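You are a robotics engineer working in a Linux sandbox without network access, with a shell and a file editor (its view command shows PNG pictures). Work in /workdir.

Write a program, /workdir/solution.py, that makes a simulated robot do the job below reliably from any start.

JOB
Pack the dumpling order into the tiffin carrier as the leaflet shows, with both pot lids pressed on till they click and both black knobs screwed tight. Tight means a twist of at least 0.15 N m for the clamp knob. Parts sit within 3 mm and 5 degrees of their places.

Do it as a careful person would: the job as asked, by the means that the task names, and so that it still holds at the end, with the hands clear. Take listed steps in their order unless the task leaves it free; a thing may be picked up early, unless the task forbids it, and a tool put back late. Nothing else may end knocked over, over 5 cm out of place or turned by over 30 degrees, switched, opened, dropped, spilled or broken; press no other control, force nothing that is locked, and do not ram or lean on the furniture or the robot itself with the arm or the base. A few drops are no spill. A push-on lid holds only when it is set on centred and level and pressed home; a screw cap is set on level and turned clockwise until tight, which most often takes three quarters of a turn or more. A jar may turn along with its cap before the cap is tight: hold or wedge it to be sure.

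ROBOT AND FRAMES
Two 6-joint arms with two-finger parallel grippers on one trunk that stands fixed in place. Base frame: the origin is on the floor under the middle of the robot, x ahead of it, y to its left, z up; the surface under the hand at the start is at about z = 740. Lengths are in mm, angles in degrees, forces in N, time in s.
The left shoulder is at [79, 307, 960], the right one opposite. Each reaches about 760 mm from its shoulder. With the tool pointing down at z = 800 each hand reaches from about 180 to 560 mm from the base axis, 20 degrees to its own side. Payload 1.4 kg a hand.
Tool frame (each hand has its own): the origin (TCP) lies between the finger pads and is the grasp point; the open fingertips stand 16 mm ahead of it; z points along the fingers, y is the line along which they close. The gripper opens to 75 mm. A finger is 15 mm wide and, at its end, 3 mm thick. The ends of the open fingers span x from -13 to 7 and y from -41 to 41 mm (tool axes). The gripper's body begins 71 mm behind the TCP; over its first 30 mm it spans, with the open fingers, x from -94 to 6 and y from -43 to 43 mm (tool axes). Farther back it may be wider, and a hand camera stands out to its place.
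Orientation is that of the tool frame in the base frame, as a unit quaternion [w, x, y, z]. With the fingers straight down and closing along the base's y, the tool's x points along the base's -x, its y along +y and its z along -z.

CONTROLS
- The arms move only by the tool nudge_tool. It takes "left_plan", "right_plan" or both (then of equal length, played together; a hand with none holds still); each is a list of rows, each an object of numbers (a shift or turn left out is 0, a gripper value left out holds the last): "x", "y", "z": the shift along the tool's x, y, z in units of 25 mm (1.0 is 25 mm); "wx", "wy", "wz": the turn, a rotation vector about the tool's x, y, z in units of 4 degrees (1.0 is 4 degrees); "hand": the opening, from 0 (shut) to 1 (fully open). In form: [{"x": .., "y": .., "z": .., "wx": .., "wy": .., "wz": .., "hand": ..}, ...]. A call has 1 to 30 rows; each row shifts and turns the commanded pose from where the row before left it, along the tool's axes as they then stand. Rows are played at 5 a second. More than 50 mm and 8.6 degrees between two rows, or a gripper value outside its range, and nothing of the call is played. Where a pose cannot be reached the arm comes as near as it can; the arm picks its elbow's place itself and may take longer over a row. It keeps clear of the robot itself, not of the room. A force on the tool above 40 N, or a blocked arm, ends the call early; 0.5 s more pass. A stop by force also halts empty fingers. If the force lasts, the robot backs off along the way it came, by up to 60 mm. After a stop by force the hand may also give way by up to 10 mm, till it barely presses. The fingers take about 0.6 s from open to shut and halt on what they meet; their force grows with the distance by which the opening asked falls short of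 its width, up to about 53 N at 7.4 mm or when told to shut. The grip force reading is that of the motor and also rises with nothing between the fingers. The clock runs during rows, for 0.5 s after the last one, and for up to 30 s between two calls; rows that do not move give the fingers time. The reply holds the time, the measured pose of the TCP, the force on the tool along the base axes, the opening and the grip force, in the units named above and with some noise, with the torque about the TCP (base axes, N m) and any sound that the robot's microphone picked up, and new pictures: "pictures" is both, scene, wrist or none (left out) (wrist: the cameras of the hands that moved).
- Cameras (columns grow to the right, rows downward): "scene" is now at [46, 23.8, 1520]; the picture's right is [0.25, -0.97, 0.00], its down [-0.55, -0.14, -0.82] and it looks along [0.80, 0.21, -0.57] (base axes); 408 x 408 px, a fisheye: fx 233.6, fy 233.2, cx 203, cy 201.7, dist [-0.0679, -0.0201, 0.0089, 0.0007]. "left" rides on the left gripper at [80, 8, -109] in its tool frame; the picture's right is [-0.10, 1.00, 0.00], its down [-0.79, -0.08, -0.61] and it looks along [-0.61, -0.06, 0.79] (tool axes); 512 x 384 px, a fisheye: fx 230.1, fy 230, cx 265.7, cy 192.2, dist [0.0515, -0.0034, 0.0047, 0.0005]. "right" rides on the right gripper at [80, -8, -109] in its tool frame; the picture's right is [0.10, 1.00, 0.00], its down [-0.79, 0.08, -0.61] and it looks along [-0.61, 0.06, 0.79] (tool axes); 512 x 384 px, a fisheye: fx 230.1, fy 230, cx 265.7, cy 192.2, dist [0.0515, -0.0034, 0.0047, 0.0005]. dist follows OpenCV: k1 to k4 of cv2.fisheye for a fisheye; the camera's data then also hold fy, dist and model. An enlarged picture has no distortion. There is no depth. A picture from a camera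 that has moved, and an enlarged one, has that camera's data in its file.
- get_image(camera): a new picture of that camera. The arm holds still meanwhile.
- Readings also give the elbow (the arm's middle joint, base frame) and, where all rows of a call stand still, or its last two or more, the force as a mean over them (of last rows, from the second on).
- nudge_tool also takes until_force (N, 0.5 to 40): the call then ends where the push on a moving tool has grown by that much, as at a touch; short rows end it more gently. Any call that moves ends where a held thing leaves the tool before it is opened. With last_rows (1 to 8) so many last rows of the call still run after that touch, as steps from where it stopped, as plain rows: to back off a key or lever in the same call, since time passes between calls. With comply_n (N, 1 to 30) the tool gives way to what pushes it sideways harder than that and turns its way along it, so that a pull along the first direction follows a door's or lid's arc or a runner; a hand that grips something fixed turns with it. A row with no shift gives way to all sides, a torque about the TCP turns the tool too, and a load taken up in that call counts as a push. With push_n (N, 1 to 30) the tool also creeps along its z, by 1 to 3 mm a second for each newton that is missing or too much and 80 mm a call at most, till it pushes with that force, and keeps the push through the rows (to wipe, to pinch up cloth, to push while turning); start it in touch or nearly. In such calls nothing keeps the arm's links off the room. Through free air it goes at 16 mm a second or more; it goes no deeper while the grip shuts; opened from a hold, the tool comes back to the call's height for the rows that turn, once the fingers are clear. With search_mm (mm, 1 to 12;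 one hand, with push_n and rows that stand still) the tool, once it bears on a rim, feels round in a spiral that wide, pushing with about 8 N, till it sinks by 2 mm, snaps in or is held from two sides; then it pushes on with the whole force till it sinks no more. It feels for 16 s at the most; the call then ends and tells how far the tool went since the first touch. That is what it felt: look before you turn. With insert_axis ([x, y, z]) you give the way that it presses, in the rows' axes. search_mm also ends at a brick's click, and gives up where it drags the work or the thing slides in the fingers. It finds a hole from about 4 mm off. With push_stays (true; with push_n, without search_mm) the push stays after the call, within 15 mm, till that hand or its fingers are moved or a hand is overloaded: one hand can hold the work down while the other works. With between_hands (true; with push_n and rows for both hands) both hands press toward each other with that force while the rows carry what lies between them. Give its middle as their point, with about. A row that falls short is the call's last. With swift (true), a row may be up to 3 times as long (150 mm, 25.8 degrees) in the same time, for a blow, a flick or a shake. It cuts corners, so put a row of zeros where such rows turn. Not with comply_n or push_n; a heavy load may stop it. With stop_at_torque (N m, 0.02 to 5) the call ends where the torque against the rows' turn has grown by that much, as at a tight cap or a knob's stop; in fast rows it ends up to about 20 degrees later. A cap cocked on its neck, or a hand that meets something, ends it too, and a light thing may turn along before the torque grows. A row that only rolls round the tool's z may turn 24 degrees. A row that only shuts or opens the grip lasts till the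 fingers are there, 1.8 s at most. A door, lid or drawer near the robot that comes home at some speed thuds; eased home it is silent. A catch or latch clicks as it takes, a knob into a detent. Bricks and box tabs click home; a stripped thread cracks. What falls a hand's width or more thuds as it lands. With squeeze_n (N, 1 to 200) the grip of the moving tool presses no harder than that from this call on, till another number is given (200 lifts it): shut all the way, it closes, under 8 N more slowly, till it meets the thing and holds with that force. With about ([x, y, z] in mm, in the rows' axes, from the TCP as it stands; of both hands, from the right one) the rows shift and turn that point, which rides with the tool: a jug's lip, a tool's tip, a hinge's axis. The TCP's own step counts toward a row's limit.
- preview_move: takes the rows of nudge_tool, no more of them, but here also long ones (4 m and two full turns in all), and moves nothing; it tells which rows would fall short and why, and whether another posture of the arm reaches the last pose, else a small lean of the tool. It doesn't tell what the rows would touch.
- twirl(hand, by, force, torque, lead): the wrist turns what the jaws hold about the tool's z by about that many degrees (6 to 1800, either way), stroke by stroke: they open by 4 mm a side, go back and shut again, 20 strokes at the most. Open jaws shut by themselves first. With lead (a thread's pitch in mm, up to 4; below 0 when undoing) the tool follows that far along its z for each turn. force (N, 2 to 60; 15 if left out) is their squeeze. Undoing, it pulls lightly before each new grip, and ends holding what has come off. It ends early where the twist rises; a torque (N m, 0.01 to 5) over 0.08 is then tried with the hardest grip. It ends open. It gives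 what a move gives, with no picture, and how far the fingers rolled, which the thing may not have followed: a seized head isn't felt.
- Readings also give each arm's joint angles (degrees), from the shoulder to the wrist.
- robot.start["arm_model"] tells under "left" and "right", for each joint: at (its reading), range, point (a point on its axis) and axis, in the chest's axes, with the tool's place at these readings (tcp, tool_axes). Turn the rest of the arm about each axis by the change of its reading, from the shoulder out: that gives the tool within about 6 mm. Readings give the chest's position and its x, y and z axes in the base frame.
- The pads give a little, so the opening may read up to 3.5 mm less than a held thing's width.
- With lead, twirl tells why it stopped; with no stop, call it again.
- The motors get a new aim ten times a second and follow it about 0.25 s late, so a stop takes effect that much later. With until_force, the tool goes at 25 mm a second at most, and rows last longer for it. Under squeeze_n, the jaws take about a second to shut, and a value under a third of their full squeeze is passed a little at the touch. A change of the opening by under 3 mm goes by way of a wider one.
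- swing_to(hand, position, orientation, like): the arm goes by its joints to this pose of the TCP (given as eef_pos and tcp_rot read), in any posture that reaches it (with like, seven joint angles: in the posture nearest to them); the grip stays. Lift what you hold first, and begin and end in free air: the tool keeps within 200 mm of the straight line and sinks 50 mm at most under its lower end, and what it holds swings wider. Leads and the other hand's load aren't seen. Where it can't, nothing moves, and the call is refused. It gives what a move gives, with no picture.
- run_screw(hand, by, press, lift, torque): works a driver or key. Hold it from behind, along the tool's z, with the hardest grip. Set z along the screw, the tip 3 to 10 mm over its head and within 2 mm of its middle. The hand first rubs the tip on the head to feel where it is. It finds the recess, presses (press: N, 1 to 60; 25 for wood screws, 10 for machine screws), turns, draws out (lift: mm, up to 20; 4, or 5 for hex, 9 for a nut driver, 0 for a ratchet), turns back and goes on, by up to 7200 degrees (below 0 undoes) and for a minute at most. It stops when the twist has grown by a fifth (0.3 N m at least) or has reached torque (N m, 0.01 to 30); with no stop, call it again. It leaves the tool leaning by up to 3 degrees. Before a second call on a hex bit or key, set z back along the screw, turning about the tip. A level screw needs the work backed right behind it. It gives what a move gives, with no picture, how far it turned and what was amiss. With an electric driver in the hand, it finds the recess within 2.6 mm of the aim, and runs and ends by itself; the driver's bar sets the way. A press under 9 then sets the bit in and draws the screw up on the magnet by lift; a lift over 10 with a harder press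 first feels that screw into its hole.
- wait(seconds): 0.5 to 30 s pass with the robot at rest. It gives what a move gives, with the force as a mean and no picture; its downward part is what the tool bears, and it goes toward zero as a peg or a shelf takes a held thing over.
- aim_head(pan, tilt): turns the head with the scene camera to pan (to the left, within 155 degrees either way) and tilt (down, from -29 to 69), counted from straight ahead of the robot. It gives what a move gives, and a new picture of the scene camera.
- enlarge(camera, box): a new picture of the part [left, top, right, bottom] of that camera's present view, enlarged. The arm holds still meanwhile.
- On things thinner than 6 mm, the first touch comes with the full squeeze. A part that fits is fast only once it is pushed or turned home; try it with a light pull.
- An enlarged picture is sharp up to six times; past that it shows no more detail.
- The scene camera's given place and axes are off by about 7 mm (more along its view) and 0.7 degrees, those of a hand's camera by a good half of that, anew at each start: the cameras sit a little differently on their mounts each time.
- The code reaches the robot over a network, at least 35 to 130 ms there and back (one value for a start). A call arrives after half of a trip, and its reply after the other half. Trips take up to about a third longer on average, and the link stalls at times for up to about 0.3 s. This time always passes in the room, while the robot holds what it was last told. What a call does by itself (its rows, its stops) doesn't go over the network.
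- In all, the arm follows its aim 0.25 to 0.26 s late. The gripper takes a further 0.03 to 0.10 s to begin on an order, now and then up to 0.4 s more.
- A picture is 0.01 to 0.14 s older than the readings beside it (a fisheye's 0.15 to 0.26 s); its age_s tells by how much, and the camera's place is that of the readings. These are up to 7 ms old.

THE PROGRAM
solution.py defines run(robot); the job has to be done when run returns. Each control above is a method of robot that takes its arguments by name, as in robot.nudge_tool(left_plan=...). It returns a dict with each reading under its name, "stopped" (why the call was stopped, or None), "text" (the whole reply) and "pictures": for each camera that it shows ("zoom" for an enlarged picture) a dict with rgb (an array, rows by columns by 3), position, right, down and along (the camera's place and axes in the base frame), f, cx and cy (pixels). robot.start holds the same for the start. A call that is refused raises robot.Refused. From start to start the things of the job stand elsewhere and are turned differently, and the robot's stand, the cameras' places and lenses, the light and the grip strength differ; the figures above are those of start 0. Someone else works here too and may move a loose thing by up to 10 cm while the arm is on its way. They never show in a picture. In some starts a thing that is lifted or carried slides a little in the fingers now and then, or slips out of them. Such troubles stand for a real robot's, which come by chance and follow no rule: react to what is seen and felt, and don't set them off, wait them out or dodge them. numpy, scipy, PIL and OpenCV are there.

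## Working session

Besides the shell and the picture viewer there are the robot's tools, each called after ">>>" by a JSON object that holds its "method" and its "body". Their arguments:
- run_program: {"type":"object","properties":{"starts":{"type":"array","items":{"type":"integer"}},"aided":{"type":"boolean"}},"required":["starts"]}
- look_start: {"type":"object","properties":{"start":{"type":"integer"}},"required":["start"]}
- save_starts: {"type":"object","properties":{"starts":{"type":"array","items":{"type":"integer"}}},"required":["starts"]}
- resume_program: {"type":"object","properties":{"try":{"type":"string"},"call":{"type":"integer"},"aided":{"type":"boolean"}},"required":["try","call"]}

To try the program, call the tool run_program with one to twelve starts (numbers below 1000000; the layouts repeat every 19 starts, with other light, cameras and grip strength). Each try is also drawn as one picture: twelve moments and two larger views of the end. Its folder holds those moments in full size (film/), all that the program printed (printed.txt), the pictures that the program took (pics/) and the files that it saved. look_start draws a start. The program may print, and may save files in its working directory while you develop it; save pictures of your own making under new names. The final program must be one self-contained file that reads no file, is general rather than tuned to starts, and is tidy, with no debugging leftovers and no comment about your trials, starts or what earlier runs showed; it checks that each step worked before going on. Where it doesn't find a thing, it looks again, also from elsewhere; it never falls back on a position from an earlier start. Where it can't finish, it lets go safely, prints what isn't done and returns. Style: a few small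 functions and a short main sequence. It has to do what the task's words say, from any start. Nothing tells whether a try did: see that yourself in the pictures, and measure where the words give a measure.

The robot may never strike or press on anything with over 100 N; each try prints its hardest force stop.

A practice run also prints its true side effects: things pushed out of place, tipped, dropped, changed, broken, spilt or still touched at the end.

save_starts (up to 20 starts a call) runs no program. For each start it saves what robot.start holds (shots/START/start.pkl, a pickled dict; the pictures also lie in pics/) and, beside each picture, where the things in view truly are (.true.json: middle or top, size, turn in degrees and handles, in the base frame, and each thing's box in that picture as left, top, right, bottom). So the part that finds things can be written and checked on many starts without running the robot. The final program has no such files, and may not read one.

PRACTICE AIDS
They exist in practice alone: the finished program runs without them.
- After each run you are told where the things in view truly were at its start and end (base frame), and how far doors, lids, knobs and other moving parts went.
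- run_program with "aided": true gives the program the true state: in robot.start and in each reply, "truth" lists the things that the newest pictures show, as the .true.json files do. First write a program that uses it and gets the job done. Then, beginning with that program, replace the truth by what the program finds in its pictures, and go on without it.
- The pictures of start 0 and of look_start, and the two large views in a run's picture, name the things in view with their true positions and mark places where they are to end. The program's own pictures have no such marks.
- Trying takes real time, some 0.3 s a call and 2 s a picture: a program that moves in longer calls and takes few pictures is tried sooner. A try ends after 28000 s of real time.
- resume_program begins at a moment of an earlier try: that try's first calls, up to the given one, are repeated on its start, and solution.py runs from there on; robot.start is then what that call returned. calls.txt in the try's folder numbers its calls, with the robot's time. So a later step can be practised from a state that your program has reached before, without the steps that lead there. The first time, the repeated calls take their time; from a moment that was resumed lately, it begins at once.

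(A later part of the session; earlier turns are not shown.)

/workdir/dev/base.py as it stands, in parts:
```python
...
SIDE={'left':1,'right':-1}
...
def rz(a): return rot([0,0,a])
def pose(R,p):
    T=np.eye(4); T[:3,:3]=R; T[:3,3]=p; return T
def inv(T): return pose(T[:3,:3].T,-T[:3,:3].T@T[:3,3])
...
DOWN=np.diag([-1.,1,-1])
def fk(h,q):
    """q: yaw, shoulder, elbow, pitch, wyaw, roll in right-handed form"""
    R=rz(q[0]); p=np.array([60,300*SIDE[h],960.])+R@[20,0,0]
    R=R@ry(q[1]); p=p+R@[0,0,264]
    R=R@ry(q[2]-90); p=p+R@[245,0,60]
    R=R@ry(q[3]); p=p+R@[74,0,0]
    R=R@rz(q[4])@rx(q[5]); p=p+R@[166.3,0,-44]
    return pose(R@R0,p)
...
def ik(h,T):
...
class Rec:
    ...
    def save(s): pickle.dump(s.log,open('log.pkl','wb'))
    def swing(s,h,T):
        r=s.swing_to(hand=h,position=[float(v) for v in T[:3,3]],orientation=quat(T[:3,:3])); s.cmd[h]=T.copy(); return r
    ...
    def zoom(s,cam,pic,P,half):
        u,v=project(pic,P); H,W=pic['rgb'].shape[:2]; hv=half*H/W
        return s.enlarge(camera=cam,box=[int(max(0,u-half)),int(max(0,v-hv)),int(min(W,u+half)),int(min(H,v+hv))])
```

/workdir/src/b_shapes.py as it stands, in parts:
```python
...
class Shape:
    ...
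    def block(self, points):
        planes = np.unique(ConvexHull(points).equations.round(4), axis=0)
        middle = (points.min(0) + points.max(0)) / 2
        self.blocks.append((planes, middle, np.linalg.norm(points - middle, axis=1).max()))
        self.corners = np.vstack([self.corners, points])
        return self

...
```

```bash
cd /workdir/dev; cat > t4.py <<'E'
from ba import *
data=pickle.load(open('/tmp/groups3.pkl','rb')); mounts=pickle.load(open('/tmp/mounts.pkl','rb'))
out={}
for run,(things,groups) in data.items():
    s=int(str(run).split('start')[-1]) if 'start' in str(run) else run
    for h in ('left','right'):
        G=[g for g in groups[1:] if g[3]['h']==h and g[3]['s']>.5]
        out[run,h]=[(g[3]['q'],g[1].T@pose(-mounts[s,h]),base.ik(h,g[3]['cmd'])[0]) for g in G]
        print(run,h,len(G),mounts[s,h])
pickle.dump(out,open('errs.pkl','wb'))
E
python3 t4.py; rm /tmp/groups.pkl /tmp/groups2.pkl
cat > t5.py <<'E'
from load import *
import base
from scipy.optimize import minimize
D=pickle.load(open('errs.pkl','rb'))
def jac(h,q):
    T=base.fk(h,q); return np.array([gap(T,base.fk(h,q+d*.01))/.01 for d in np.eye(6)]).T
S={}
for (run,h),L in D.items():
    Q=np.array([l[0] for l in L]); T=[base.fk(h,q) for q in Q]; E=np.array([gap(t,l[1]) for t,l in zip(T,L)]); J=np.array([jac(h,q) for q in Q])
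    S[run,h]=(Q,T,E,J,np.array([np.tanh((l[0]-l[2])/.3) for l in L]))
    if run==list(D)[2][0] or 1: print(run,h,'mean',E.mean(0),'sd',E.std(0))
def K(x,Q,T,J,sg):
    s=np.exp(x); n=len(Q); Jf=J.reshape(-1,6)
    k=Jf*(s[:6]**2)@Jf.T
    Jr=Jf*np.tile([0,0,0,1,1,1],n)[:,None]; k=k+Jr@Jr.T*s[6]**2
    M=np.vstack([np.kron(np.eye(2),t[:3,:3]) for t in T]); k=k+M*np.repeat(s[7:9]**2,3)@M.T
    P=np.array([t[:3,3] for t in T]); B=np.vstack([np.block([[np.eye(3),-np.radians(np.cross(np.eye(3),p-[500,0,740]).T*-1)],[np.zeros((3,3)),np.eye(3)]]) for p in P]); k=k+B*np.repeat(s[9:11]**2,3)@B.T
    d=((Q[:,None]-Q[None])**2*[1,1,1,1,1,.2]).sum(-1); k=k+np.kron(np.exp(-d/2/s[11]**2),np.diag(np.repeat(s[12:14]**2,3)))
    Js=(J*sg[:,None,:]).reshape(-1,6); k=k+Js@Js.T*s[16]**2
    return k+np.kron(np.eye(n),np.diag(np.repeat(s[14:16]**2,3)))
def nll(x):
    o=0
    for Q,T,E,J,sg in S.values():
        k=K(x,Q,T,J,sg); L=np.linalg.cholesky(k); a=np.linalg.solve(L,E.ravel()); o+=a@a/2+np.log(np.diag(L)).sum()
    return o
x=minimize(nll,np.log([1,1,1,2,2,2,1,3,.5,3,.5,40,2,.3,.5,.1,.1]),method='L-BFGS-B',bounds=[(-5,6)]*17).x; print(np.exp(x),nll(x))
for key,(Q,T,E,J,sg) in S.items():
    k=np.linalg.inv(K(x,Q,T,J,sg)); a=k@E.ravel(); r=np.array([np.linalg.solve(k[6*i:6*i+6,6*i:6*i+6],a[6*i:6*i+6]) for i in range(len(Q))]); print(key,np.sqrt((r**2).mean(0)))
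E
OMP_NUM_THREADS=1 python3 t5.py
```

```text
008_start0 left 11 [-0.58 -1.37 -0.87]
008_start0 right 16 [ 0.85  1.27 -4.94]
008_start17 left 9 [ 5.57 -1.91 -0.33]
008_start17 right 15 [-1.97 -3.6  -1.31]
008_start5 left 16 [ 2.6  -3.08 -0.98]
008_start5 right 16 [-4.65 -0.88  6.94]
008_start0 left mean [-0.83  2.16 -1.7   0.28  3.18 -2.33] sd [1.26 3.8  1.51 1.06 0.7  0.21]
008_start0 right mean [-0.44 -3.99 -2.23 -1.8   2.83 -1.39] sd [1.32 4.56 1.77 1.1  1.05 0.33]
008_start17 left mean [-6.46 -2.86  5.86 -3.08 -6.91  1.41] sd [5.93 5.75 5.78 1.61 0.94 0.35]
008_start17 right mean [-0.58 -0.45  0.48  0.37 -0.18  1.28] sd [0.88 1.16 0.81 0.43 0.75 0.21]
008_start5 left mean [-0.45 -1.55  0.75 -0.34 -1.12 -1.09] sd [2.07 2.07 1.4  0.16 0.33 0.13]
008_start5 right mean [-0.09  0.3   1.44 -0.23 -1.91 -1.17] sd [1.76 2.25 1.27 0.53 0.26 0.14]
[  0.01   0.95   0.25   3.44   1.16   1.68   0.01   1.29   0.32   8.99   0.74 403.43   0.11   0.01   1.05   0.15   0.26] 46.68829673738416
('008_start0', 'left') [0.59 1.43 0.8  0.31 0.24 0.24]
('008_start0', 'right') [0.53 0.99 0.54 0.14 0.2  0.1 ]
('008_start17', 'left') [7.08 1.5  5.84 0.27 0.93 0.25]
('008_start17', 'right') [0.71 0.9  0.67 0.09 0.1  0.15]
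('008_start5', 'left') [0.67 1.07 1.03 0.21 0.22 0.14]
('008_start5', 'right') [0.48 0.6  0.34 0.1  0.07 0.08]
```

```bash
cd /workdir; cat > solution.py <<'E'
import sys; sys.path.insert(0,'/workdir/dev')
from base import *
def run(robot):
    R=Rec(robot)
    R.swing('right',pose(rz(-40)@DOWN,[220,-500,1000])); R.swing('left',pose(rz(40)@DOWN,[220,500,1000]))
    r=R.aim_head(pan=0,tilt=55); pic=r['pictures']['scene']
    for x in (430,690):
        for y in (-440,-210,20,250,480): R.zoom('scene',pic,[x,y,750],40)
    for h,s in SIDE.items():
        R.swing(h,pose(rz(-15*s)@DOWN,[420,220*s,930])); R.get_image(camera=h); R.enlarge(camera=h,box=[160,90,370,240])
        R.swing(h,pose(rz(-80*s)@DOWN,[480,260*s,930])); R.get_image(camera=h)
        R.swing(h,pose(rz(40*s)@DOWN,[220,500*s,1000]))
    R.save()
E
```

```text
(no output)
```

>>> {"method": "run_program", "body": {"starts": [0,1,2,3,4,5,6,7,8,9,10,11], "aided": true}}

```text
start 0: the program ran to its end; ended at 14 s after 25 calls; force stops 1, the hardest at 40 N; side effects: none; picture: runs/010_start0/film.png
truly, at the start (base frame, mm): carrier frame middle [628.0, -37.0, 815.0], turned -92.0 degrees; parcel tin middle [786.0, 289.0, 758.0], turned 171.0 degrees; steamed leaf parcel middle [465.0, 326.0, 748.0], turned 20.0 degrees; steamed leaf parcel middle [472.0, 259.0, 748.0], turned -16.0 degrees; steamed leaf parcel middle [460.0, 114.0, 748.0], turned 62.0 degrees; parcel tin middle [580.0, -269.0, 758.0], turned -89.0 degrees; steamed leaf parcel middle [446.0, 405.0, 748.0], turned 81.0 degrees; steamed leaf parcel middle [726.0, 143.0, 748.0], turned 178.0 degrees; steamed leaf parcel middle [452.0, -69.0, 748.0], turned -87.0 degrees; sauce tin middle [573.0, 254.0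, 758.0], turned -90.0 degrees; sauce pot middle [465.0, 23.0, 751.0], turned 1.0 degrees; sauce pot middle [469.0, -182.0, 751.0], turned 17.0 degrees; chilli dish middle [435.0, -447.0, 750.0], turned 111.0 degrees; tin cover middle [783.0, -332.0, 747.0], turned -166.0 degrees; carrying handle middle [714.0, -58.0, 762.0], turned -87.0 degrees; sauce pot lid middle [472.0, -308.0, 745.0], turned -81.0 degrees
truly, at the end (base frame, mm): carrier frame middle [628.0, -37.0, 815.0], turned -92.0 degrees; parcel tin middle [786.0, 289.0, 758.0], turned 171.0 degrees; steamed leaf parcel middle [465.0, 326.0, 748.0], turned 20.0 degrees; steamed leaf parcel middle [472.0, 259.0, 748.0], turned -16.0 degrees; steamed leaf parcel middle [460.0, 114.0, 748.0], turned 62.0 degrees; parcel tin middle [580.0, -269.0, 758.0], turned -89.0 degrees; steamed leaf parcel middle [446.0, 405.0, 748.0], turned 81.0 degrees; steamed leaf parcel middle [726.0, 143.0, 748.0], turned 178.0 degrees; steamed leaf parcel middle [452.0, -69.0, 748.0], turned -87.0 degrees; sauce tin middle [573.0, 254.0, 758.0], turned -90.0 degrees; sauce pot middle [465.0, 23.0, 751.0], turned 1.0 degrees; sauce pot middle [469.0, -182.0, 751.0], turned 17.0 degrees; chilli dish middle [435.0, -447.0, 750.0], turned 111.0 degrees; tin cover middle [783.0, -332.0, 747.0], turned -166.0 degrees; carrying handle middle [714.0, -58.0, 762.0], turned -87.0 degrees; sauce pot lid middle [472.0, -308.0, 745.0], turned -81.0 degrees

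start 1: the program ran to its end; ended at 14 s after 25 calls; force stops 0; side effects: none; picture: runs/010_start1/film.png
truly, at the start (base frame, mm): carrier frame middle [623.0, 69.0, 815.0], turned -82.0 degrees; parcel tin middle [692.0, 313.0, 758.0], turned -89.0 degrees; steamed leaf parcel middle [431.0, 426.0, 748.0], turned 8.0 degrees; steamed leaf parcel middle [418.0, 500.0, 748.0], turned 44.0 degrees; steamed leaf parcel middle [551.0, 500.0, 748.0], turned -103.0 degrees; parcel tin middle [572.0, -168.0, 758.0], turned -89.0 degrees; steamed leaf parcel middle [453.0, 343.0, 748.0], turned 154.0 degrees; steamed leaf parcel middle [438.0, 255.0, 748.0], turned -179.0 degrees; steamed leaf parcel middle [441.0, 131.0, 748.0], turned 26.0 degrees; sauce tin middle [566.0, 332.0, 758.0], turned -99.0 degrees; sauce pot middle [456.0, 34.0, 751.0], turned -72.0 degrees; sauce pot middle [432.0, -40.0, 751.0], turned -13.0 degrees; chilli dish middle [453.0, -220.0, 750.0], turned 103.0 degrees; tin cover middle [683.0, -200.0, 747.0], turned -89.0 degrees; carrying handle middle [723.0, 87.0, 762.0], turned -90.0 degrees; sauce pot lid middle [440.0, -119.0, 745.0], turned -22.0 degrees
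truly, at the end (base frame, mm): carrier frame middle [623.0, 69.0, 815.0], turned -82.0 degrees; parcel tin middle [692.0, 313.0, 758.0], turned -89.0 degrees; steamed leaf parcel middle [431.0, 426.0, 748.0], turned 8.0 degrees; steamed leaf parcel middle [418.0, 500.0, 748.0], turned 44.0 degrees; steamed leaf parcel middle [551.0, 500.0, 748.0], turned -103.0 degrees; parcel tin middle [572.0, -168.0, 758.0], turned -89.0 degrees; steamed leaf parcel middle [453.0, 343.0, 748.0], turned 154.0 degrees; steamed leaf parcel middle [438.0, 255.0, 748.0], turned -179.0 degrees; steamed leaf parcel middle [441.0, 131.0, 748.0], turned 26.0 degrees; sauce tin middle [566.0, 332.0, 758.0], turned -99.0 degrees; sauce pot middle [456.0, 34.0, 751.0], turned -72.0 degrees; sauce pot middle [432.0, -40.0, 751.0], turned -13.0 degrees; chilli dish middle [453.0, -220.0, 750.0], turned 103.0 degrees; tin cover middle [683.0, -200.0, 747.0], turned -89.0 degrees; carrying handle middle [723.0, 87.0, 762.0], turned -90.0 degrees; sauce pot lid middle [440.0, -119.0, 745.0], turned -22.0 degrees

start 2: the program ran to its end; ended at 14 s after 25 calls; force stops 2, the hardest at 40 N; side effects: none; picture: runs/010_start2/film.png
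truly, at the start (base frame, mm): carrier frame middle [572.0, -27.0, 815.0], turned -96.0 degrees; parcel tin middle [700.0, 295.0, 758.0], turned -114.0 degrees; steamed leaf parcel middle [410.0, 220.0, 748.0], turned -165.0 degrees; steamed leaf parcel middle [369.0, 407.0, 748.0], turned 0.0 degrees; steamed leaf parcel middle [509.0, 414.0, 748.0], turned 2.0 degrees; parcel tin middle [504.0, -351.0, 758.0], turned -74.0 degrees; steamed leaf parcel middle [394.0, 163.0, 748.0], turned -1.0 degrees; steamed leaf parcel middle [395.0, 100.0, 748.0], turned -9.0 degrees; steamed leaf parcel middle [403.0, 29.0, 748.0], turned 13.0 degrees; sauce tin middle [532.0, 228.0, 758.0], turned -89.0 degrees; sauce pot middle [475.0, -55.0, 751.0], turned 51.0 degrees; sauce pot middle [413.0, -188.0, 751.0], turned -100.0 degrees; chilli dish middle [380.0, -459.0, 750.0], turned -76.0 degrees; tin cover middle [655.0, -284.0, 747.0], turned -84.0 degrees; carrying handle middle [683.0, -28.0, 762.0], turned -95.0 degrees; sauce pot lid middle [404.0, -46.0, 745.0], turned 112.0 degrees
truly, at the end (base frame, mm): carrier frame middle [572.0, -27.0, 815.0], turned -96.0 degrees; parcel tin middle [700.0, 295.0, 758.0], turned -114.0 degrees; steamed leaf parcel middle [410.0, 220.0, 748.0], turned -165.0 degrees; steamed leaf parcel middle [369.0, 407.0, 748.0], turned 0.0 degrees; steamed leaf parcel middle [509.0, 414.0, 748.0], turned 2.0 degrees; parcel tin middle [504.0, -351.0, 758.0], turned -74.0 degrees; steamed leaf parcel middle [394.0, 163.0, 748.0], turned -1.0 degrees; steamed leaf parcel middle [395.0, 100.0, 748.0], turned -9.0 degrees; steamed leaf parcel middle [403.0, 29.0, 748.0], turned 13.0 degrees; sauce tin middle [532.0, 228.0, 758.0], turned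 -89.0 degrees; sauce pot middle [475.0, -55.0, 751.0], turned 51.0 degrees; sauce pot middle [413.0, -188.0, 751.0], turned -100.0 degrees; chilli dish middle [380.0, -459.0, 750.0], turned -76.0 degrees; tin cover middle [655.0, -284.0, 747.0], turned -84.0 degrees; carrying handle middle [683.0, -28.0, 762.0], turned -95.0 degrees; sauce pot lid middle [404.0, -46.0, 745.0], turned 112.0 degrees

start 3: the program ran to its end; ended at 14 s after 25 calls; force stops 0; side effects: none; picture: runs/010_start3/film.png
truly, at the start (base frame, mm): carrier frame middle [613.0, 121.0, 815.0], turned -97.0 degrees; parcel tin middle [704.0, 391.0, 758.0], turned -93.0 degrees; steamed leaf parcel middle [488.0, 567.0, 748.0], turned -17.0 degrees; steamed leaf parcel middle [568.0, 334.0, 748.0], turned 72.0 degrees; steamed leaf parcel middle [457.0, 443.0, 748.0], turned 159.0 degrees; parcel tin middle [570.0, -110.0, 758.0], turned -90.0 degrees; steamed leaf parcel middle [442.0, 306.0, 748.0], turned -38.0 degrees; steamed leaf parcel middle [508.0, 226.0, 748.0], turned 17.0 degrees; steamed leaf parcel middle [431.0, 146.0, 748.0], turned -28.0 degrees; sauce tin middle [587.0, 501.0, 758.0], turned -91.0 degrees; sauce pot middle [491.0, 58.0, 751.0], turned -176.0 degrees; sauce pot middle [419.0, 38.0, 751.0], turned -117.0 degrees; chilli dish middle [450.0, -287.0, 750.0], turned -86.0 degrees; tin cover middle [756.0, -165.0, 747.0], turned -3.0 degrees; carrying handle middle [744.0, 82.0, 762.0], turned -88.0 degrees; sauce pot lid middle [515.0, 144.0, 745.0], turned -92.0 degrees
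truly, at the end (base frame, mm): carrier frame middle [613.0, 121.0, 815.0], turned -97.0 degrees; parcel tin middle [704.0, 391.0, 758.0], turned -93.0 degrees; steamed leaf parcel middle [488.0, 567.0, 748.0], turned -17.0 degrees; steamed leaf parcel middle [568.0, 334.0, 748.0], turned 72.0 degrees; steamed leaf parcel middle [457.0, 443.0, 748.0], turned 159.0 degrees; parcel tin middle [570.0, -110.0, 758.0], turned -90.0 degrees; steamed leaf parcel middle [442.0, 306.0, 748.0], turned -38.0 degrees; steamed leaf parcel middle [508.0, 226.0, 748.0], turned 17.0 degrees; steamed leaf parcel middle [431.0, 146.0, 748.0], turned -28.0 degrees; sauce tin middle [587.0, 501.0, 758.0], turned -91.0 degrees; sauce pot middle [491.0, 58.0, 751.0], turned -176.0 degrees; sauce pot middle [419.0, 38.0, 751.0], turned -117.0 degrees; chilli dish middle [450.0, -287.0, 750.0], turned -86.0 degrees; tin cover middle [756.0, -165.0, 747.0], turned -3.0 degrees; carrying handle middle [744.0, 82.0, 762.0], turned -88.0 degrees; sauce pot lid middle [515.0, 144.0, 745.0], turned -92.0 degrees

start 4: the program ran to its end; ended at 12 s after 25 calls; force stops 1, the hardest at 40 N; side effects: none; picture: runs/010_start4/film.png
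truly, at the start (base frame, mm): carrier frame middle [618.0, -18.0, 815.0], turned -86.0 degrees; parcel tin middle [695.0, 242.0, 758.0], turned -90.0 degrees; steamed leaf parcel middle [465.0, 292.0, 748.0], turned 120.0 degrees; steamed leaf parcel middle [549.0, 412.0, 748.0], turned -161.0 degrees; steamed leaf parcel middle [442.0, 207.0, 748.0], turned -21.0 degrees; parcel tin middle [547.0, -256.0, 758.0], turned -90.0 degrees; steamed leaf parcel middle [446.0, -85.0, 748.0], turned -88.0 degrees; steamed leaf parcel middle [469.0, 131.0, 748.0], turned 18.0 degrees; steamed leaf parcel middle [514.0, 71.0, 748.0], turned 11.0 degrees; sauce tin middle [576.0, 215.0, 758.0], turned -94.0 degrees; sauce pot middle [436.0, -192.0, 751.0], turned 11.0 degrees; sauce pot middle [520.0, -84.0, 751.0], turned -173.0 degrees; chilli dish middle [469.0, -508.0, 750.0], turned 60.0 degrees; tin cover middle [728.0, -301.0, 747.0], turned -75.0 degrees; carrying handle middle [709.0, 11.0, 762.0], turned -95.0 degrees; sauce pot lid middle [546.0, -469.0, 745.0], turned 148.0 degrees
truly, at the end (base frame, mm): carrier frame middle [618.0, -18.0, 815.0], turned -86.0 degrees; parcel tin middle [695.0, 242.0, 758.0], turned -90.0 degrees; steamed leaf parcel middle [465.0, 292.0, 748.0], turned 120.0 degrees; steamed leaf parcel middle [549.0, 412.0, 748.0], turned -161.0 degrees; steamed leaf parcel middle [442.0, 207.0, 748.0], turned -21.0 degrees; parcel tin middle [547.0, -256.0, 758.0], turned -90.0 degrees; steamed leaf parcel middle [446.0, -85.0, 748.0], turned -88.0 degrees; steamed leaf parcel middle [469.0, 131.0, 748.0], turned 18.0 degrees; steamed leaf parcel middle [514.0, 71.0, 748.0], turned 11.0 degrees; sauce tin middle [576.0, 215.0, 758.0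], turned -94.0 degrees; sauce pot middle [436.0, -192.0, 751.0], turned 11.0 degrees; sauce pot middle [520.0, -84.0, 751.0], turned -173.0 degrees; chilli dish middle [469.0, -508.0, 750.0], turned 60.0 degrees; tin cover middle [728.0, -301.0, 747.0], turned -75.0 degrees; carrying handle middle [709.0, 11.0, 762.0], turned -95.0 degrees; sauce pot lid middle [546.0, -469.0, 745.0], turned 148.0 degrees

start 5: the program ran to its end; ended at 14 s after 25 calls; force stops 1, the hardest at 40 N; side effects: none; picture: runs/010_start5/film.png
truly, at the start (base frame, mm): carrier frame middle [553.0, 30.0, 815.0], turned -90.0 degrees; parcel tin middle [649.0, 287.0, 758.0], turned -83.0 degrees; steamed leaf parcel middle [439.0, 490.0, 748.0], turned 88.0 degrees; steamed leaf parcel middle [365.0, 373.0, 748.0], turned -8.0 degrees; steamed leaf parcel middle [400.0, 275.0, 748.0], turned 20.0 degrees; parcel tin middle [493.0, -226.0, 758.0], turned -85.0 degrees; steamed leaf parcel middle [506.0, 181.0, 748.0], turned 12.0 degrees; steamed leaf parcel middle [409.0, 59.0, 748.0], turned 16.0 degrees; steamed leaf parcel middle [406.0, -31.0, 748.0], turned -119.0 degrees; sauce tin middle [517.0, 325.0, 758.0], turned 85.0 degrees; sauce pot middle [681.0, 5.0, 751.0], turned -151.0 degrees; sauce pot middle [383.0, -103.0, 751.0], turned 91.0 degrees; chilli dish middle [482.0, -427.0, 750.0], turned -18.0 degrees; tin cover middle [634.0, -218.0, 747.0], turned -96.0 degrees; carrying handle middle [620.0, 47.0, 762.0], turned 88.0 degrees; sauce pot lid middle [401.0, -165.0, 745.0], turned 95.0 degrees
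truly, at the end (base frame, mm): carrier frame middle [553.0, 30.0, 815.0], turned -90.0 degrees; parcel tin middle [649.0, 287.0, 758.0], turned -83.0 degrees; steamed leaf parcel middle [439.0, 490.0, 748.0], turned 88.0 degrees; steamed leaf parcel middle [365.0, 373.0, 748.0], turned -8.0 degrees; steamed leaf parcel middle [400.0, 275.0, 748.0], turned 20.0 degrees; parcel tin middle [493.0, -226.0, 758.0], turned -85.0 degrees; steamed leaf parcel middle [506.0, 181.0, 748.0], turned 12.0 degrees; steamed leaf parcel middle [409.0, 59.0, 748.0], turned 16.0 degrees; steamed leaf parcel middle [406.0, -31.0, 748.0], turned -119.0 degrees; sauce tin middle [517.0, 325.0, 758.0], turned 85.0 degrees; sauce pot middle [681.0, 5.0, 751.0], turned -151.0 degrees; sauce pot middle [383.0, -103.0, 751.0], turned 91.0 degrees; chilli dish middle [482.0, -427.0, 750.0], turned -18.0 degrees; tin cover middle [634.0, -218.0, 747.0], turned -96.0 degrees; carrying handle middle [620.0, 47.0, 762.0], turned 88.0 degrees; sauce pot lid middle [401.0, -165.0, 745.0], turned 95.0 degrees

start 6: the program ran to its end; ended at 13 s after 25 calls; force stops 0; side effects: none; picture: runs/010_start6/film.png
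truly, at the start (base frame, mm): carrier frame middle [662.0, 18.0, 815.0], turned -70.0 degrees; parcel tin middle [736.0, 303.0, 758.0], turned -93.0 degrees; steamed leaf parcel middle [489.0, 446.0, 748.0], turned 115.0 degrees; steamed leaf parcel middle [516.0, 342.0, 748.0], turned 3.0 degrees; steamed leaf parcel middle [490.0, 265.0, 748.0], turned -11.0 degrees; parcel tin middle [618.0, -220.0, 758.0], turned -91.0 degrees; steamed leaf parcel middle [596.0, 426.0, 748.0], turned -158.0 degrees; steamed leaf parcel middle [487.0, 173.0, 748.0], turned 102.0 degrees; steamed leaf parcel middle [523.0, 78.0, 748.0], turned 10.0 degrees; sauce tin middle [619.0, 273.0, 758.0], turned -89.0 degrees; sauce pot middle [443.0, 7.0, 751.0], turned -138.0 degrees; sauce pot middle [525.0, -125.0, 751.0], turned 9.0 degrees; chilli dish middle [482.0, -266.0, 750.0], turned -5.0 degrees; tin cover middle [725.0, -236.0, 747.0], turned -90.0 degrees; carrying handle middle [763.0, 35.0, 762.0], turned -89.0 degrees; sauce pot lid middle [515.0, -420.0, 745.0], turned -92.0 degrees
truly, at the end (base frame, mm): carrier frame middle [662.0, 18.0, 815.0], turned -70.0 degrees; parcel tin middle [736.0, 303.0, 758.0], turned -93.0 degrees; steamed leaf parcel middle [489.0, 446.0, 748.0], turned 115.0 degrees; steamed leaf parcel middle [516.0, 342.0, 748.0], turned 3.0 degrees; steamed leaf parcel middle [490.0, 265.0, 748.0], turned -11.0 degrees; parcel tin middle [618.0, -220.0, 758.0], turned -91.0 degrees; steamed leaf parcel middle [596.0, 426.0, 748.0], turned -158.0 degrees; steamed leaf parcel middle [487.0, 173.0, 748.0], turned 102.0 degrees; steamed leaf parcel middle [523.0, 78.0, 748.0], turned 10.0 degrees; sauce tin middle [619.0, 273.0, 758.0], turned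 -89.0 degrees; sauce pot middle [443.0, 7.0, 751.0], turned -138.0 degrees; sauce pot middle [525.0, -125.0, 751.0], turned 9.0 degrees; chilli dish middle [482.0, -266.0, 750.0], turned -5.0 degrees; tin cover middle [725.0, -236.0, 747.0], turned -90.0 degrees; carrying handle middle [763.0, 35.0, 762.0], turned -89.0 degrees; sauce pot lid middle [515.0, -420.0, 745.0], turned -92.0 degrees

start 7: the program ran to its end; ended at 17 s after 25 calls; force stops 2, the hardest at 40 N; side effects: none; picture: runs/010_start7/film.png
truly, at the start (base frame, mm): carrier frame middle [574.0, 64.0, 815.0], turned -92.0 degrees; parcel tin middle [636.0, 317.0, 758.0], turned -91.0 degrees; steamed leaf parcel middle [439.0, 509.0, 748.0], turned 24.0 degrees; steamed leaf parcel middle [369.0, 487.0, 748.0], turned 84.0 degrees; steamed leaf parcel middle [405.0, 384.0, 748.0], turned 10.0 degrees; parcel tin middle [526.0, -165.0, 758.0], turned -89.0 degrees; steamed leaf parcel middle [411.0, 302.0, 748.0], turned 5.0 degrees; steamed leaf parcel middle [369.0, 50.0, 748.0], turned 98.0 degrees; steamed leaf parcel middle [455.0, 125.0, 748.0], turned 151.0 degrees; sauce tin middle [515.0, 325.0, 758.0], turned -90.0 degrees; sauce pot middle [379.0, -176.0, 751.0], turned -47.0 degrees; sauce pot middle [399.0, -32.0, 751.0], turned 27.0 degrees; chilli dish middle [485.0, -15.0, 750.0], turned -149.0 degrees; tin cover middle [638.0, -170.0, 747.0], turned -88.0 degrees; carrying handle middle [667.0, 79.0, 762.0], turned -90.0 degrees; sauce pot lid middle [387.0, -106.0, 745.0], turned 91.0 degrees
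truly, at the end (base frame, mm): carrier frame middle [574.0, 64.0, 815.0], turned -92.0 degrees; parcel tin middle [636.0, 317.0, 758.0], turned -91.0 degrees; steamed leaf parcel middle [439.0, 509.0, 748.0], turned 24.0 degrees; steamed leaf parcel middle [369.0, 487.0, 748.0], turned 84.0 degrees; steamed leaf parcel middle [405.0, 384.0, 748.0], turned 10.0 degrees; parcel tin middle [526.0, -165.0, 758.0], turned -89.0 degrees; steamed leaf parcel middle [411.0, 302.0, 748.0], turned 5.0 degrees; steamed leaf parcel middle [369.0, 50.0, 748.0], turned 98.0 degrees; steamed leaf parcel middle [455.0, 125.0, 748.0], turned 151.0 degrees; sauce tin middle [515.0, 325.0, 758.0], turned -90.0 degrees; sauce pot middle [379.0, -176.0, 751.0], turned -47.0 degrees; sauce pot middle [399.0, -32.0, 751.0], turned 27.0 degrees; chilli dish middle [485.0, -15.0, 750.0], turned -149.0 degrees; tin cover middle [638.0, -170.0, 747.0], turned -88.0 degrees; carrying handle middle [667.0, 79.0, 762.0], turned -90.0 degrees; sauce pot lid middle [387.0, -106.0, 745.0], turned 91.0 degrees

start 8: the program ran to its end; ended at 14 s after 25 calls; force stops 0; side effects: none; picture: runs/010_start8/film.png
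truly, at the start (base frame, mm): carrier frame middle [567.0, 146.0, 815.0], turned -122.0 degrees; parcel tin middle [633.0, 428.0, 758.0], turned -85.0 degrees; steamed leaf parcel middle [419.0, 553.0, 748.0], turned 32.0 degrees; steamed leaf parcel middle [392.0, 459.0, 748.0], turned -92.0 degrees; steamed leaf parcel middle [388.0, 371.0, 748.0], turned 141.0 degrees; parcel tin middle [514.0, -123.0, 758.0], turned -90.0 degrees; steamed leaf parcel middle [416.0, 303.0, 748.0], turned 3.0 degrees; steamed leaf parcel middle [392.0, 244.0, 748.0], turned -12.0 degrees; steamed leaf parcel middle [409.0, 156.0, 748.0], turned -18.0 degrees; sauce tin middle [509.0, 380.0, 758.0], turned -91.0 degrees; sauce pot middle [390.0, -180.0, 751.0], turned 123.0 degrees; sauce pot middle [424.0, 39.0, 751.0], turned 81.0 degrees; chilli dish middle [349.0, -111.0, 750.0], turned 84.0 degrees; tin cover middle [650.0, -161.0, 747.0], turned -98.0 degrees; carrying handle middle [693.0, 137.0, 762.0], turned 92.0 degrees; sauce pot lid middle [381.0, -40.0, 745.0], turned -64.0 degrees
truly, at the end (base frame, mm): carrier frame middle [567.0, 146.0, 815.0], turned -122.0 degrees; parcel tin middle [633.0, 428.0, 758.0], turned -85.0 degrees; steamed leaf parcel middle [419.0, 553.0, 748.0], turned 32.0 degrees; steamed leaf parcel middle [392.0, 459.0, 748.0], turned -92.0 degrees; steamed leaf parcel middle [388.0, 371.0, 748.0], turned 141.0 degrees; parcel tin middle [514.0, -123.0, 758.0], turned -90.0 degrees; steamed leaf parcel middle [416.0, 303.0, 748.0], turned 3.0 degrees; steamed leaf parcel middle [392.0, 244.0, 748.0], turned -12.0 degrees; steamed leaf parcel middle [409.0, 156.0, 748.0], turned -18.0 degrees; sauce tin middle [509.0, 380.0, 758.0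], turned -91.0 degrees; sauce pot middle [390.0, -180.0, 751.0], turned 123.0 degrees; sauce pot middle [424.0, 39.0, 751.0], turned 81.0 degrees; chilli dish middle [349.0, -111.0, 750.0], turned 84.0 degrees; tin cover middle [650.0, -161.0, 747.0], turned -98.0 degrees; carrying handle middle [693.0, 137.0, 762.0], turned 92.0 degrees; sauce pot lid middle [381.0, -40.0, 745.0], turned -64.0 degrees

start 9: the program ran to its end; ended at 15 s after 25 calls; force stops 0; side effects: none; picture: runs/010_start9/film.png
truly, at the start (base frame, mm): carrier frame middle [615.0, 127.0, 815.0], turned -89.0 degrees; parcel tin middle [697.0, 426.0, 758.0], turned -91.0 degrees; steamed leaf parcel middle [444.0, 536.0, 748.0], turned 66.0 degrees; steamed leaf parcel middle [467.0, 450.0, 748.0], turned -138.0 degrees; steamed leaf parcel middle [585.0, 273.0, 748.0], turned -9.0 degrees; parcel tin middle [551.0, -214.0, 758.0], turned 104.0 degrees; steamed leaf parcel middle [460.0, 353.0, 748.0], turned 22.0 degrees; steamed leaf parcel middle [473.0, 265.0, 748.0], turned -11.0 degrees; steamed leaf parcel middle [443.0, 161.0, 748.0], turned -30.0 degrees; sauce tin middle [578.0, 426.0, 758.0], turned -90.0 degrees; sauce pot middle [528.0, -52.0, 751.0], turned 41.0 degrees; sauce pot middle [440.0, -18.0, 751.0], turned 19.0 degrees; chilli dish middle [442.0, -84.0, 750.0], turned -177.0 degrees; tin cover middle [688.0, -120.0, 747.0], turned -88.0 degrees; carrying handle middle [698.0, 180.0, 762.0], turned -86.0 degrees; sauce pot lid middle [420.0, 78.0, 745.0], turned -4.0 degrees
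truly, at the end (base frame, mm): carrier frame middle [615.0, 127.0, 815.0], turned -89.0 degrees; parcel tin middle [697.0, 426.0, 758.0], turned -91.0 degrees; steamed leaf parcel middle [444.0, 536.0, 748.0], turned 66.0 degrees; steamed leaf parcel middle [467.0, 450.0, 748.0], turned -138.0 degrees; steamed leaf parcel middle [585.0, 273.0, 748.0], turned -9.0 degrees; parcel tin middle [551.0, -214.0, 758.0], turned 104.0 degrees; steamed leaf parcel middle [460.0, 353.0, 748.0], turned 22.0 degrees; steamed leaf parcel middle [473.0, 265.0, 748.0], turned -11.0 degrees; steamed leaf parcel middle [443.0, 161.0, 748.0], turned -30.0 degrees; sauce tin middle [578.0, 426.0, 758.0], turned -90.0 degrees; sauce pot middle [528.0, -52.0, 751.0], turned 41.0 degrees; sauce pot middle [440.0, -18.0, 751.0], turned 19.0 degrees; chilli dish middle [442.0, -84.0, 750.0], turned -177.0 degrees; tin cover middle [688.0, -120.0, 747.0], turned -88.0 degrees; carrying handle middle [698.0, 180.0, 762.0], turned -86.0 degrees; sauce pot lid middle [420.0, 78.0, 745.0], turned -4.0 degrees

start 10: the program ran to its end; ended at 15 s after 25 calls; force stops 1, the hardest at 40 N; side effects: none; picture: runs/010_start10/film.png
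truly, at the start (base frame, mm): carrier frame middle [624.0, 63.0, 815.0], turned -101.0 degrees; parcel tin middle [731.0, 417.0, 758.0], turned -91.0 degrees; steamed leaf parcel middle [460.0, 433.0, 748.0], turned -114.0 degrees; steamed leaf parcel middle [568.0, 528.0, 748.0], turned -86.0 degrees; steamed leaf parcel middle [480.0, 334.0, 748.0], turned 0.0 degrees; parcel tin middle [568.0, -170.0, 758.0], turned -91.0 degrees; steamed leaf parcel middle [454.0, 127.0, 748.0], turned 5.0 degrees; steamed leaf parcel middle [471.0, 55.0, 748.0], turned 85.0 degrees; steamed leaf parcel middle [435.0, -181.0, 748.0], turned -147.0 degrees; sauce tin middle [579.0, 320.0, 758.0], turned -86.0 degrees; sauce pot middle [482.0, 185.0, 751.0], turned -107.0 degrees; sauce pot middle [421.0, -371.0, 751.0], turned -178.0 degrees; chilli dish middle [413.0, -265.0, 750.0], turned 89.0 degrees; tin cover middle [683.0, -214.0, 747.0], turned -88.0 degrees; carrying handle middle [722.0, 137.0, 762.0], turned -95.0 degrees; sauce pot lid middle [437.0, -55.0, 745.0], turned 96.0 degrees
truly, at the end (base frame, mm): carrier frame middle [624.0, 63.0, 815.0], turned -101.0 degrees; parcel tin middle [731.0, 417.0, 758.0], turned -91.0 degrees; steamed leaf parcel middle [460.0, 433.0, 748.0], turned -114.0 degrees; steamed leaf parcel middle [568.0, 528.0, 748.0], turned -86.0 degrees; steamed leaf parcel middle [480.0, 334.0, 748.0], turned 0.0 degrees; parcel tin middle [568.0, -170.0, 758.0], turned -91.0 degrees; steamed leaf parcel middle [454.0, 127.0, 748.0], turned 5.0 degrees; steamed leaf parcel middle [471.0, 55.0, 748.0], turned 85.0 degrees; steamed leaf parcel middle [435.0, -181.0, 748.0], turned -147.0 degrees; sauce tin middle [579.0, 320.0, 758.0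], turned -86.0 degrees; sauce pot middle [482.0, 185.0, 751.0], turned -107.0 degrees; sauce pot middle [421.0, -371.0, 751.0], turned -178.0 degrees; chilli dish middle [413.0, -265.0, 750.0], turned 89.0 degrees; tin cover middle [683.0, -214.0, 747.0], turned -88.0 degrees; carrying handle middle [722.0, 137.0, 762.0], turned -95.0 degrees; sauce pot lid middle [437.0, -55.0, 745.0], turned 96.0 degrees

start 11: the program ran to its end; ended at 14 s after 25 calls; force stops 0; side effects: none; picture: runs/010_start11/film.png
truly, at the start (base frame, mm): carrier frame middle [603.0, 130.0, 815.0], turned -90.0 degrees; parcel tin middle [693.0, 406.0, 758.0], turned -90.0 degrees; steamed leaf parcel middle [476.0, 467.0, 748.0], turned 4.0 degrees; steamed leaf parcel middle [582.0, 549.0, 748.0], turned 165.0 degrees; steamed leaf parcel middle [456.0, 359.0, 748.0], turned -164.0 degrees; parcel tin middle [560.0, -160.0, 758.0], turned -98.0 degrees; steamed leaf parcel middle [434.0, 295.0, 748.0], turned -9.0 degrees; steamed leaf parcel middle [476.0, 212.0, 748.0], turned 3.0 degrees; steamed leaf parcel middle [467.0, 143.0, 748.0], turned -175.0 degrees; sauce tin middle [581.0, 368.0, 758.0], turned -91.0 degrees; sauce pot middle [481.0, 91.0, 751.0], turned -4.0 degrees; sauce pot middle [452.0, -52.0, 751.0], turned 76.0 degrees; chilli dish middle [440.0, 29.0, 750.0], turned -99.0 degrees; tin cover middle [692.0, -109.0, 747.0], turned -93.0 degrees; carrying handle middle [728.0, 136.0, 762.0], turned -91.0 degrees; sauce pot lid middle [437.0, -284.0, 745.0], turned -48.0 degrees
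truly, at the end (base frame, mm): carrier frame middle [603.0, 130.0, 815.0], turned -90.0 degrees; parcel tin middle [693.0, 406.0, 758.0], turned -90.0 degrees; steamed leaf parcel middle [476.0, 467.0, 748.0], turned 4.0 degrees; steamed leaf parcel middle [582.0, 549.0, 748.0], turned 165.0 degrees; steamed leaf parcel middle [456.0, 359.0, 748.0], turned -164.0 degrees; parcel tin middle [560.0, -160.0, 758.0], turned -98.0 degrees; steamed leaf parcel middle [434.0, 295.0, 748.0], turned -9.0 degrees; steamed leaf parcel middle [476.0, 212.0, 748.0], turned 3.0 degrees; steamed leaf parcel middle [467.0, 143.0, 748.0], turned -175.0 degrees; sauce tin middle [581.0, 368.0, 758.0], turned -91.0 degrees; sauce pot middle [481.0, 91.0, 751.0], turned -4.0 degrees; sauce pot middle [452.0, -52.0, 751.0], turned 76.0 degrees; chilli dish middle [440.0, 29.0, 750.0], turned -99.0 degrees; tin cover middle [692.0, -109.0, 747.0], turned -93.0 degrees; carrying handle middle [728.0, 136.0, 762.0], turned -91.0 degrees; sauce pot lid middle [437.0, -284.0, 745.0], turned -48.0 degrees
```

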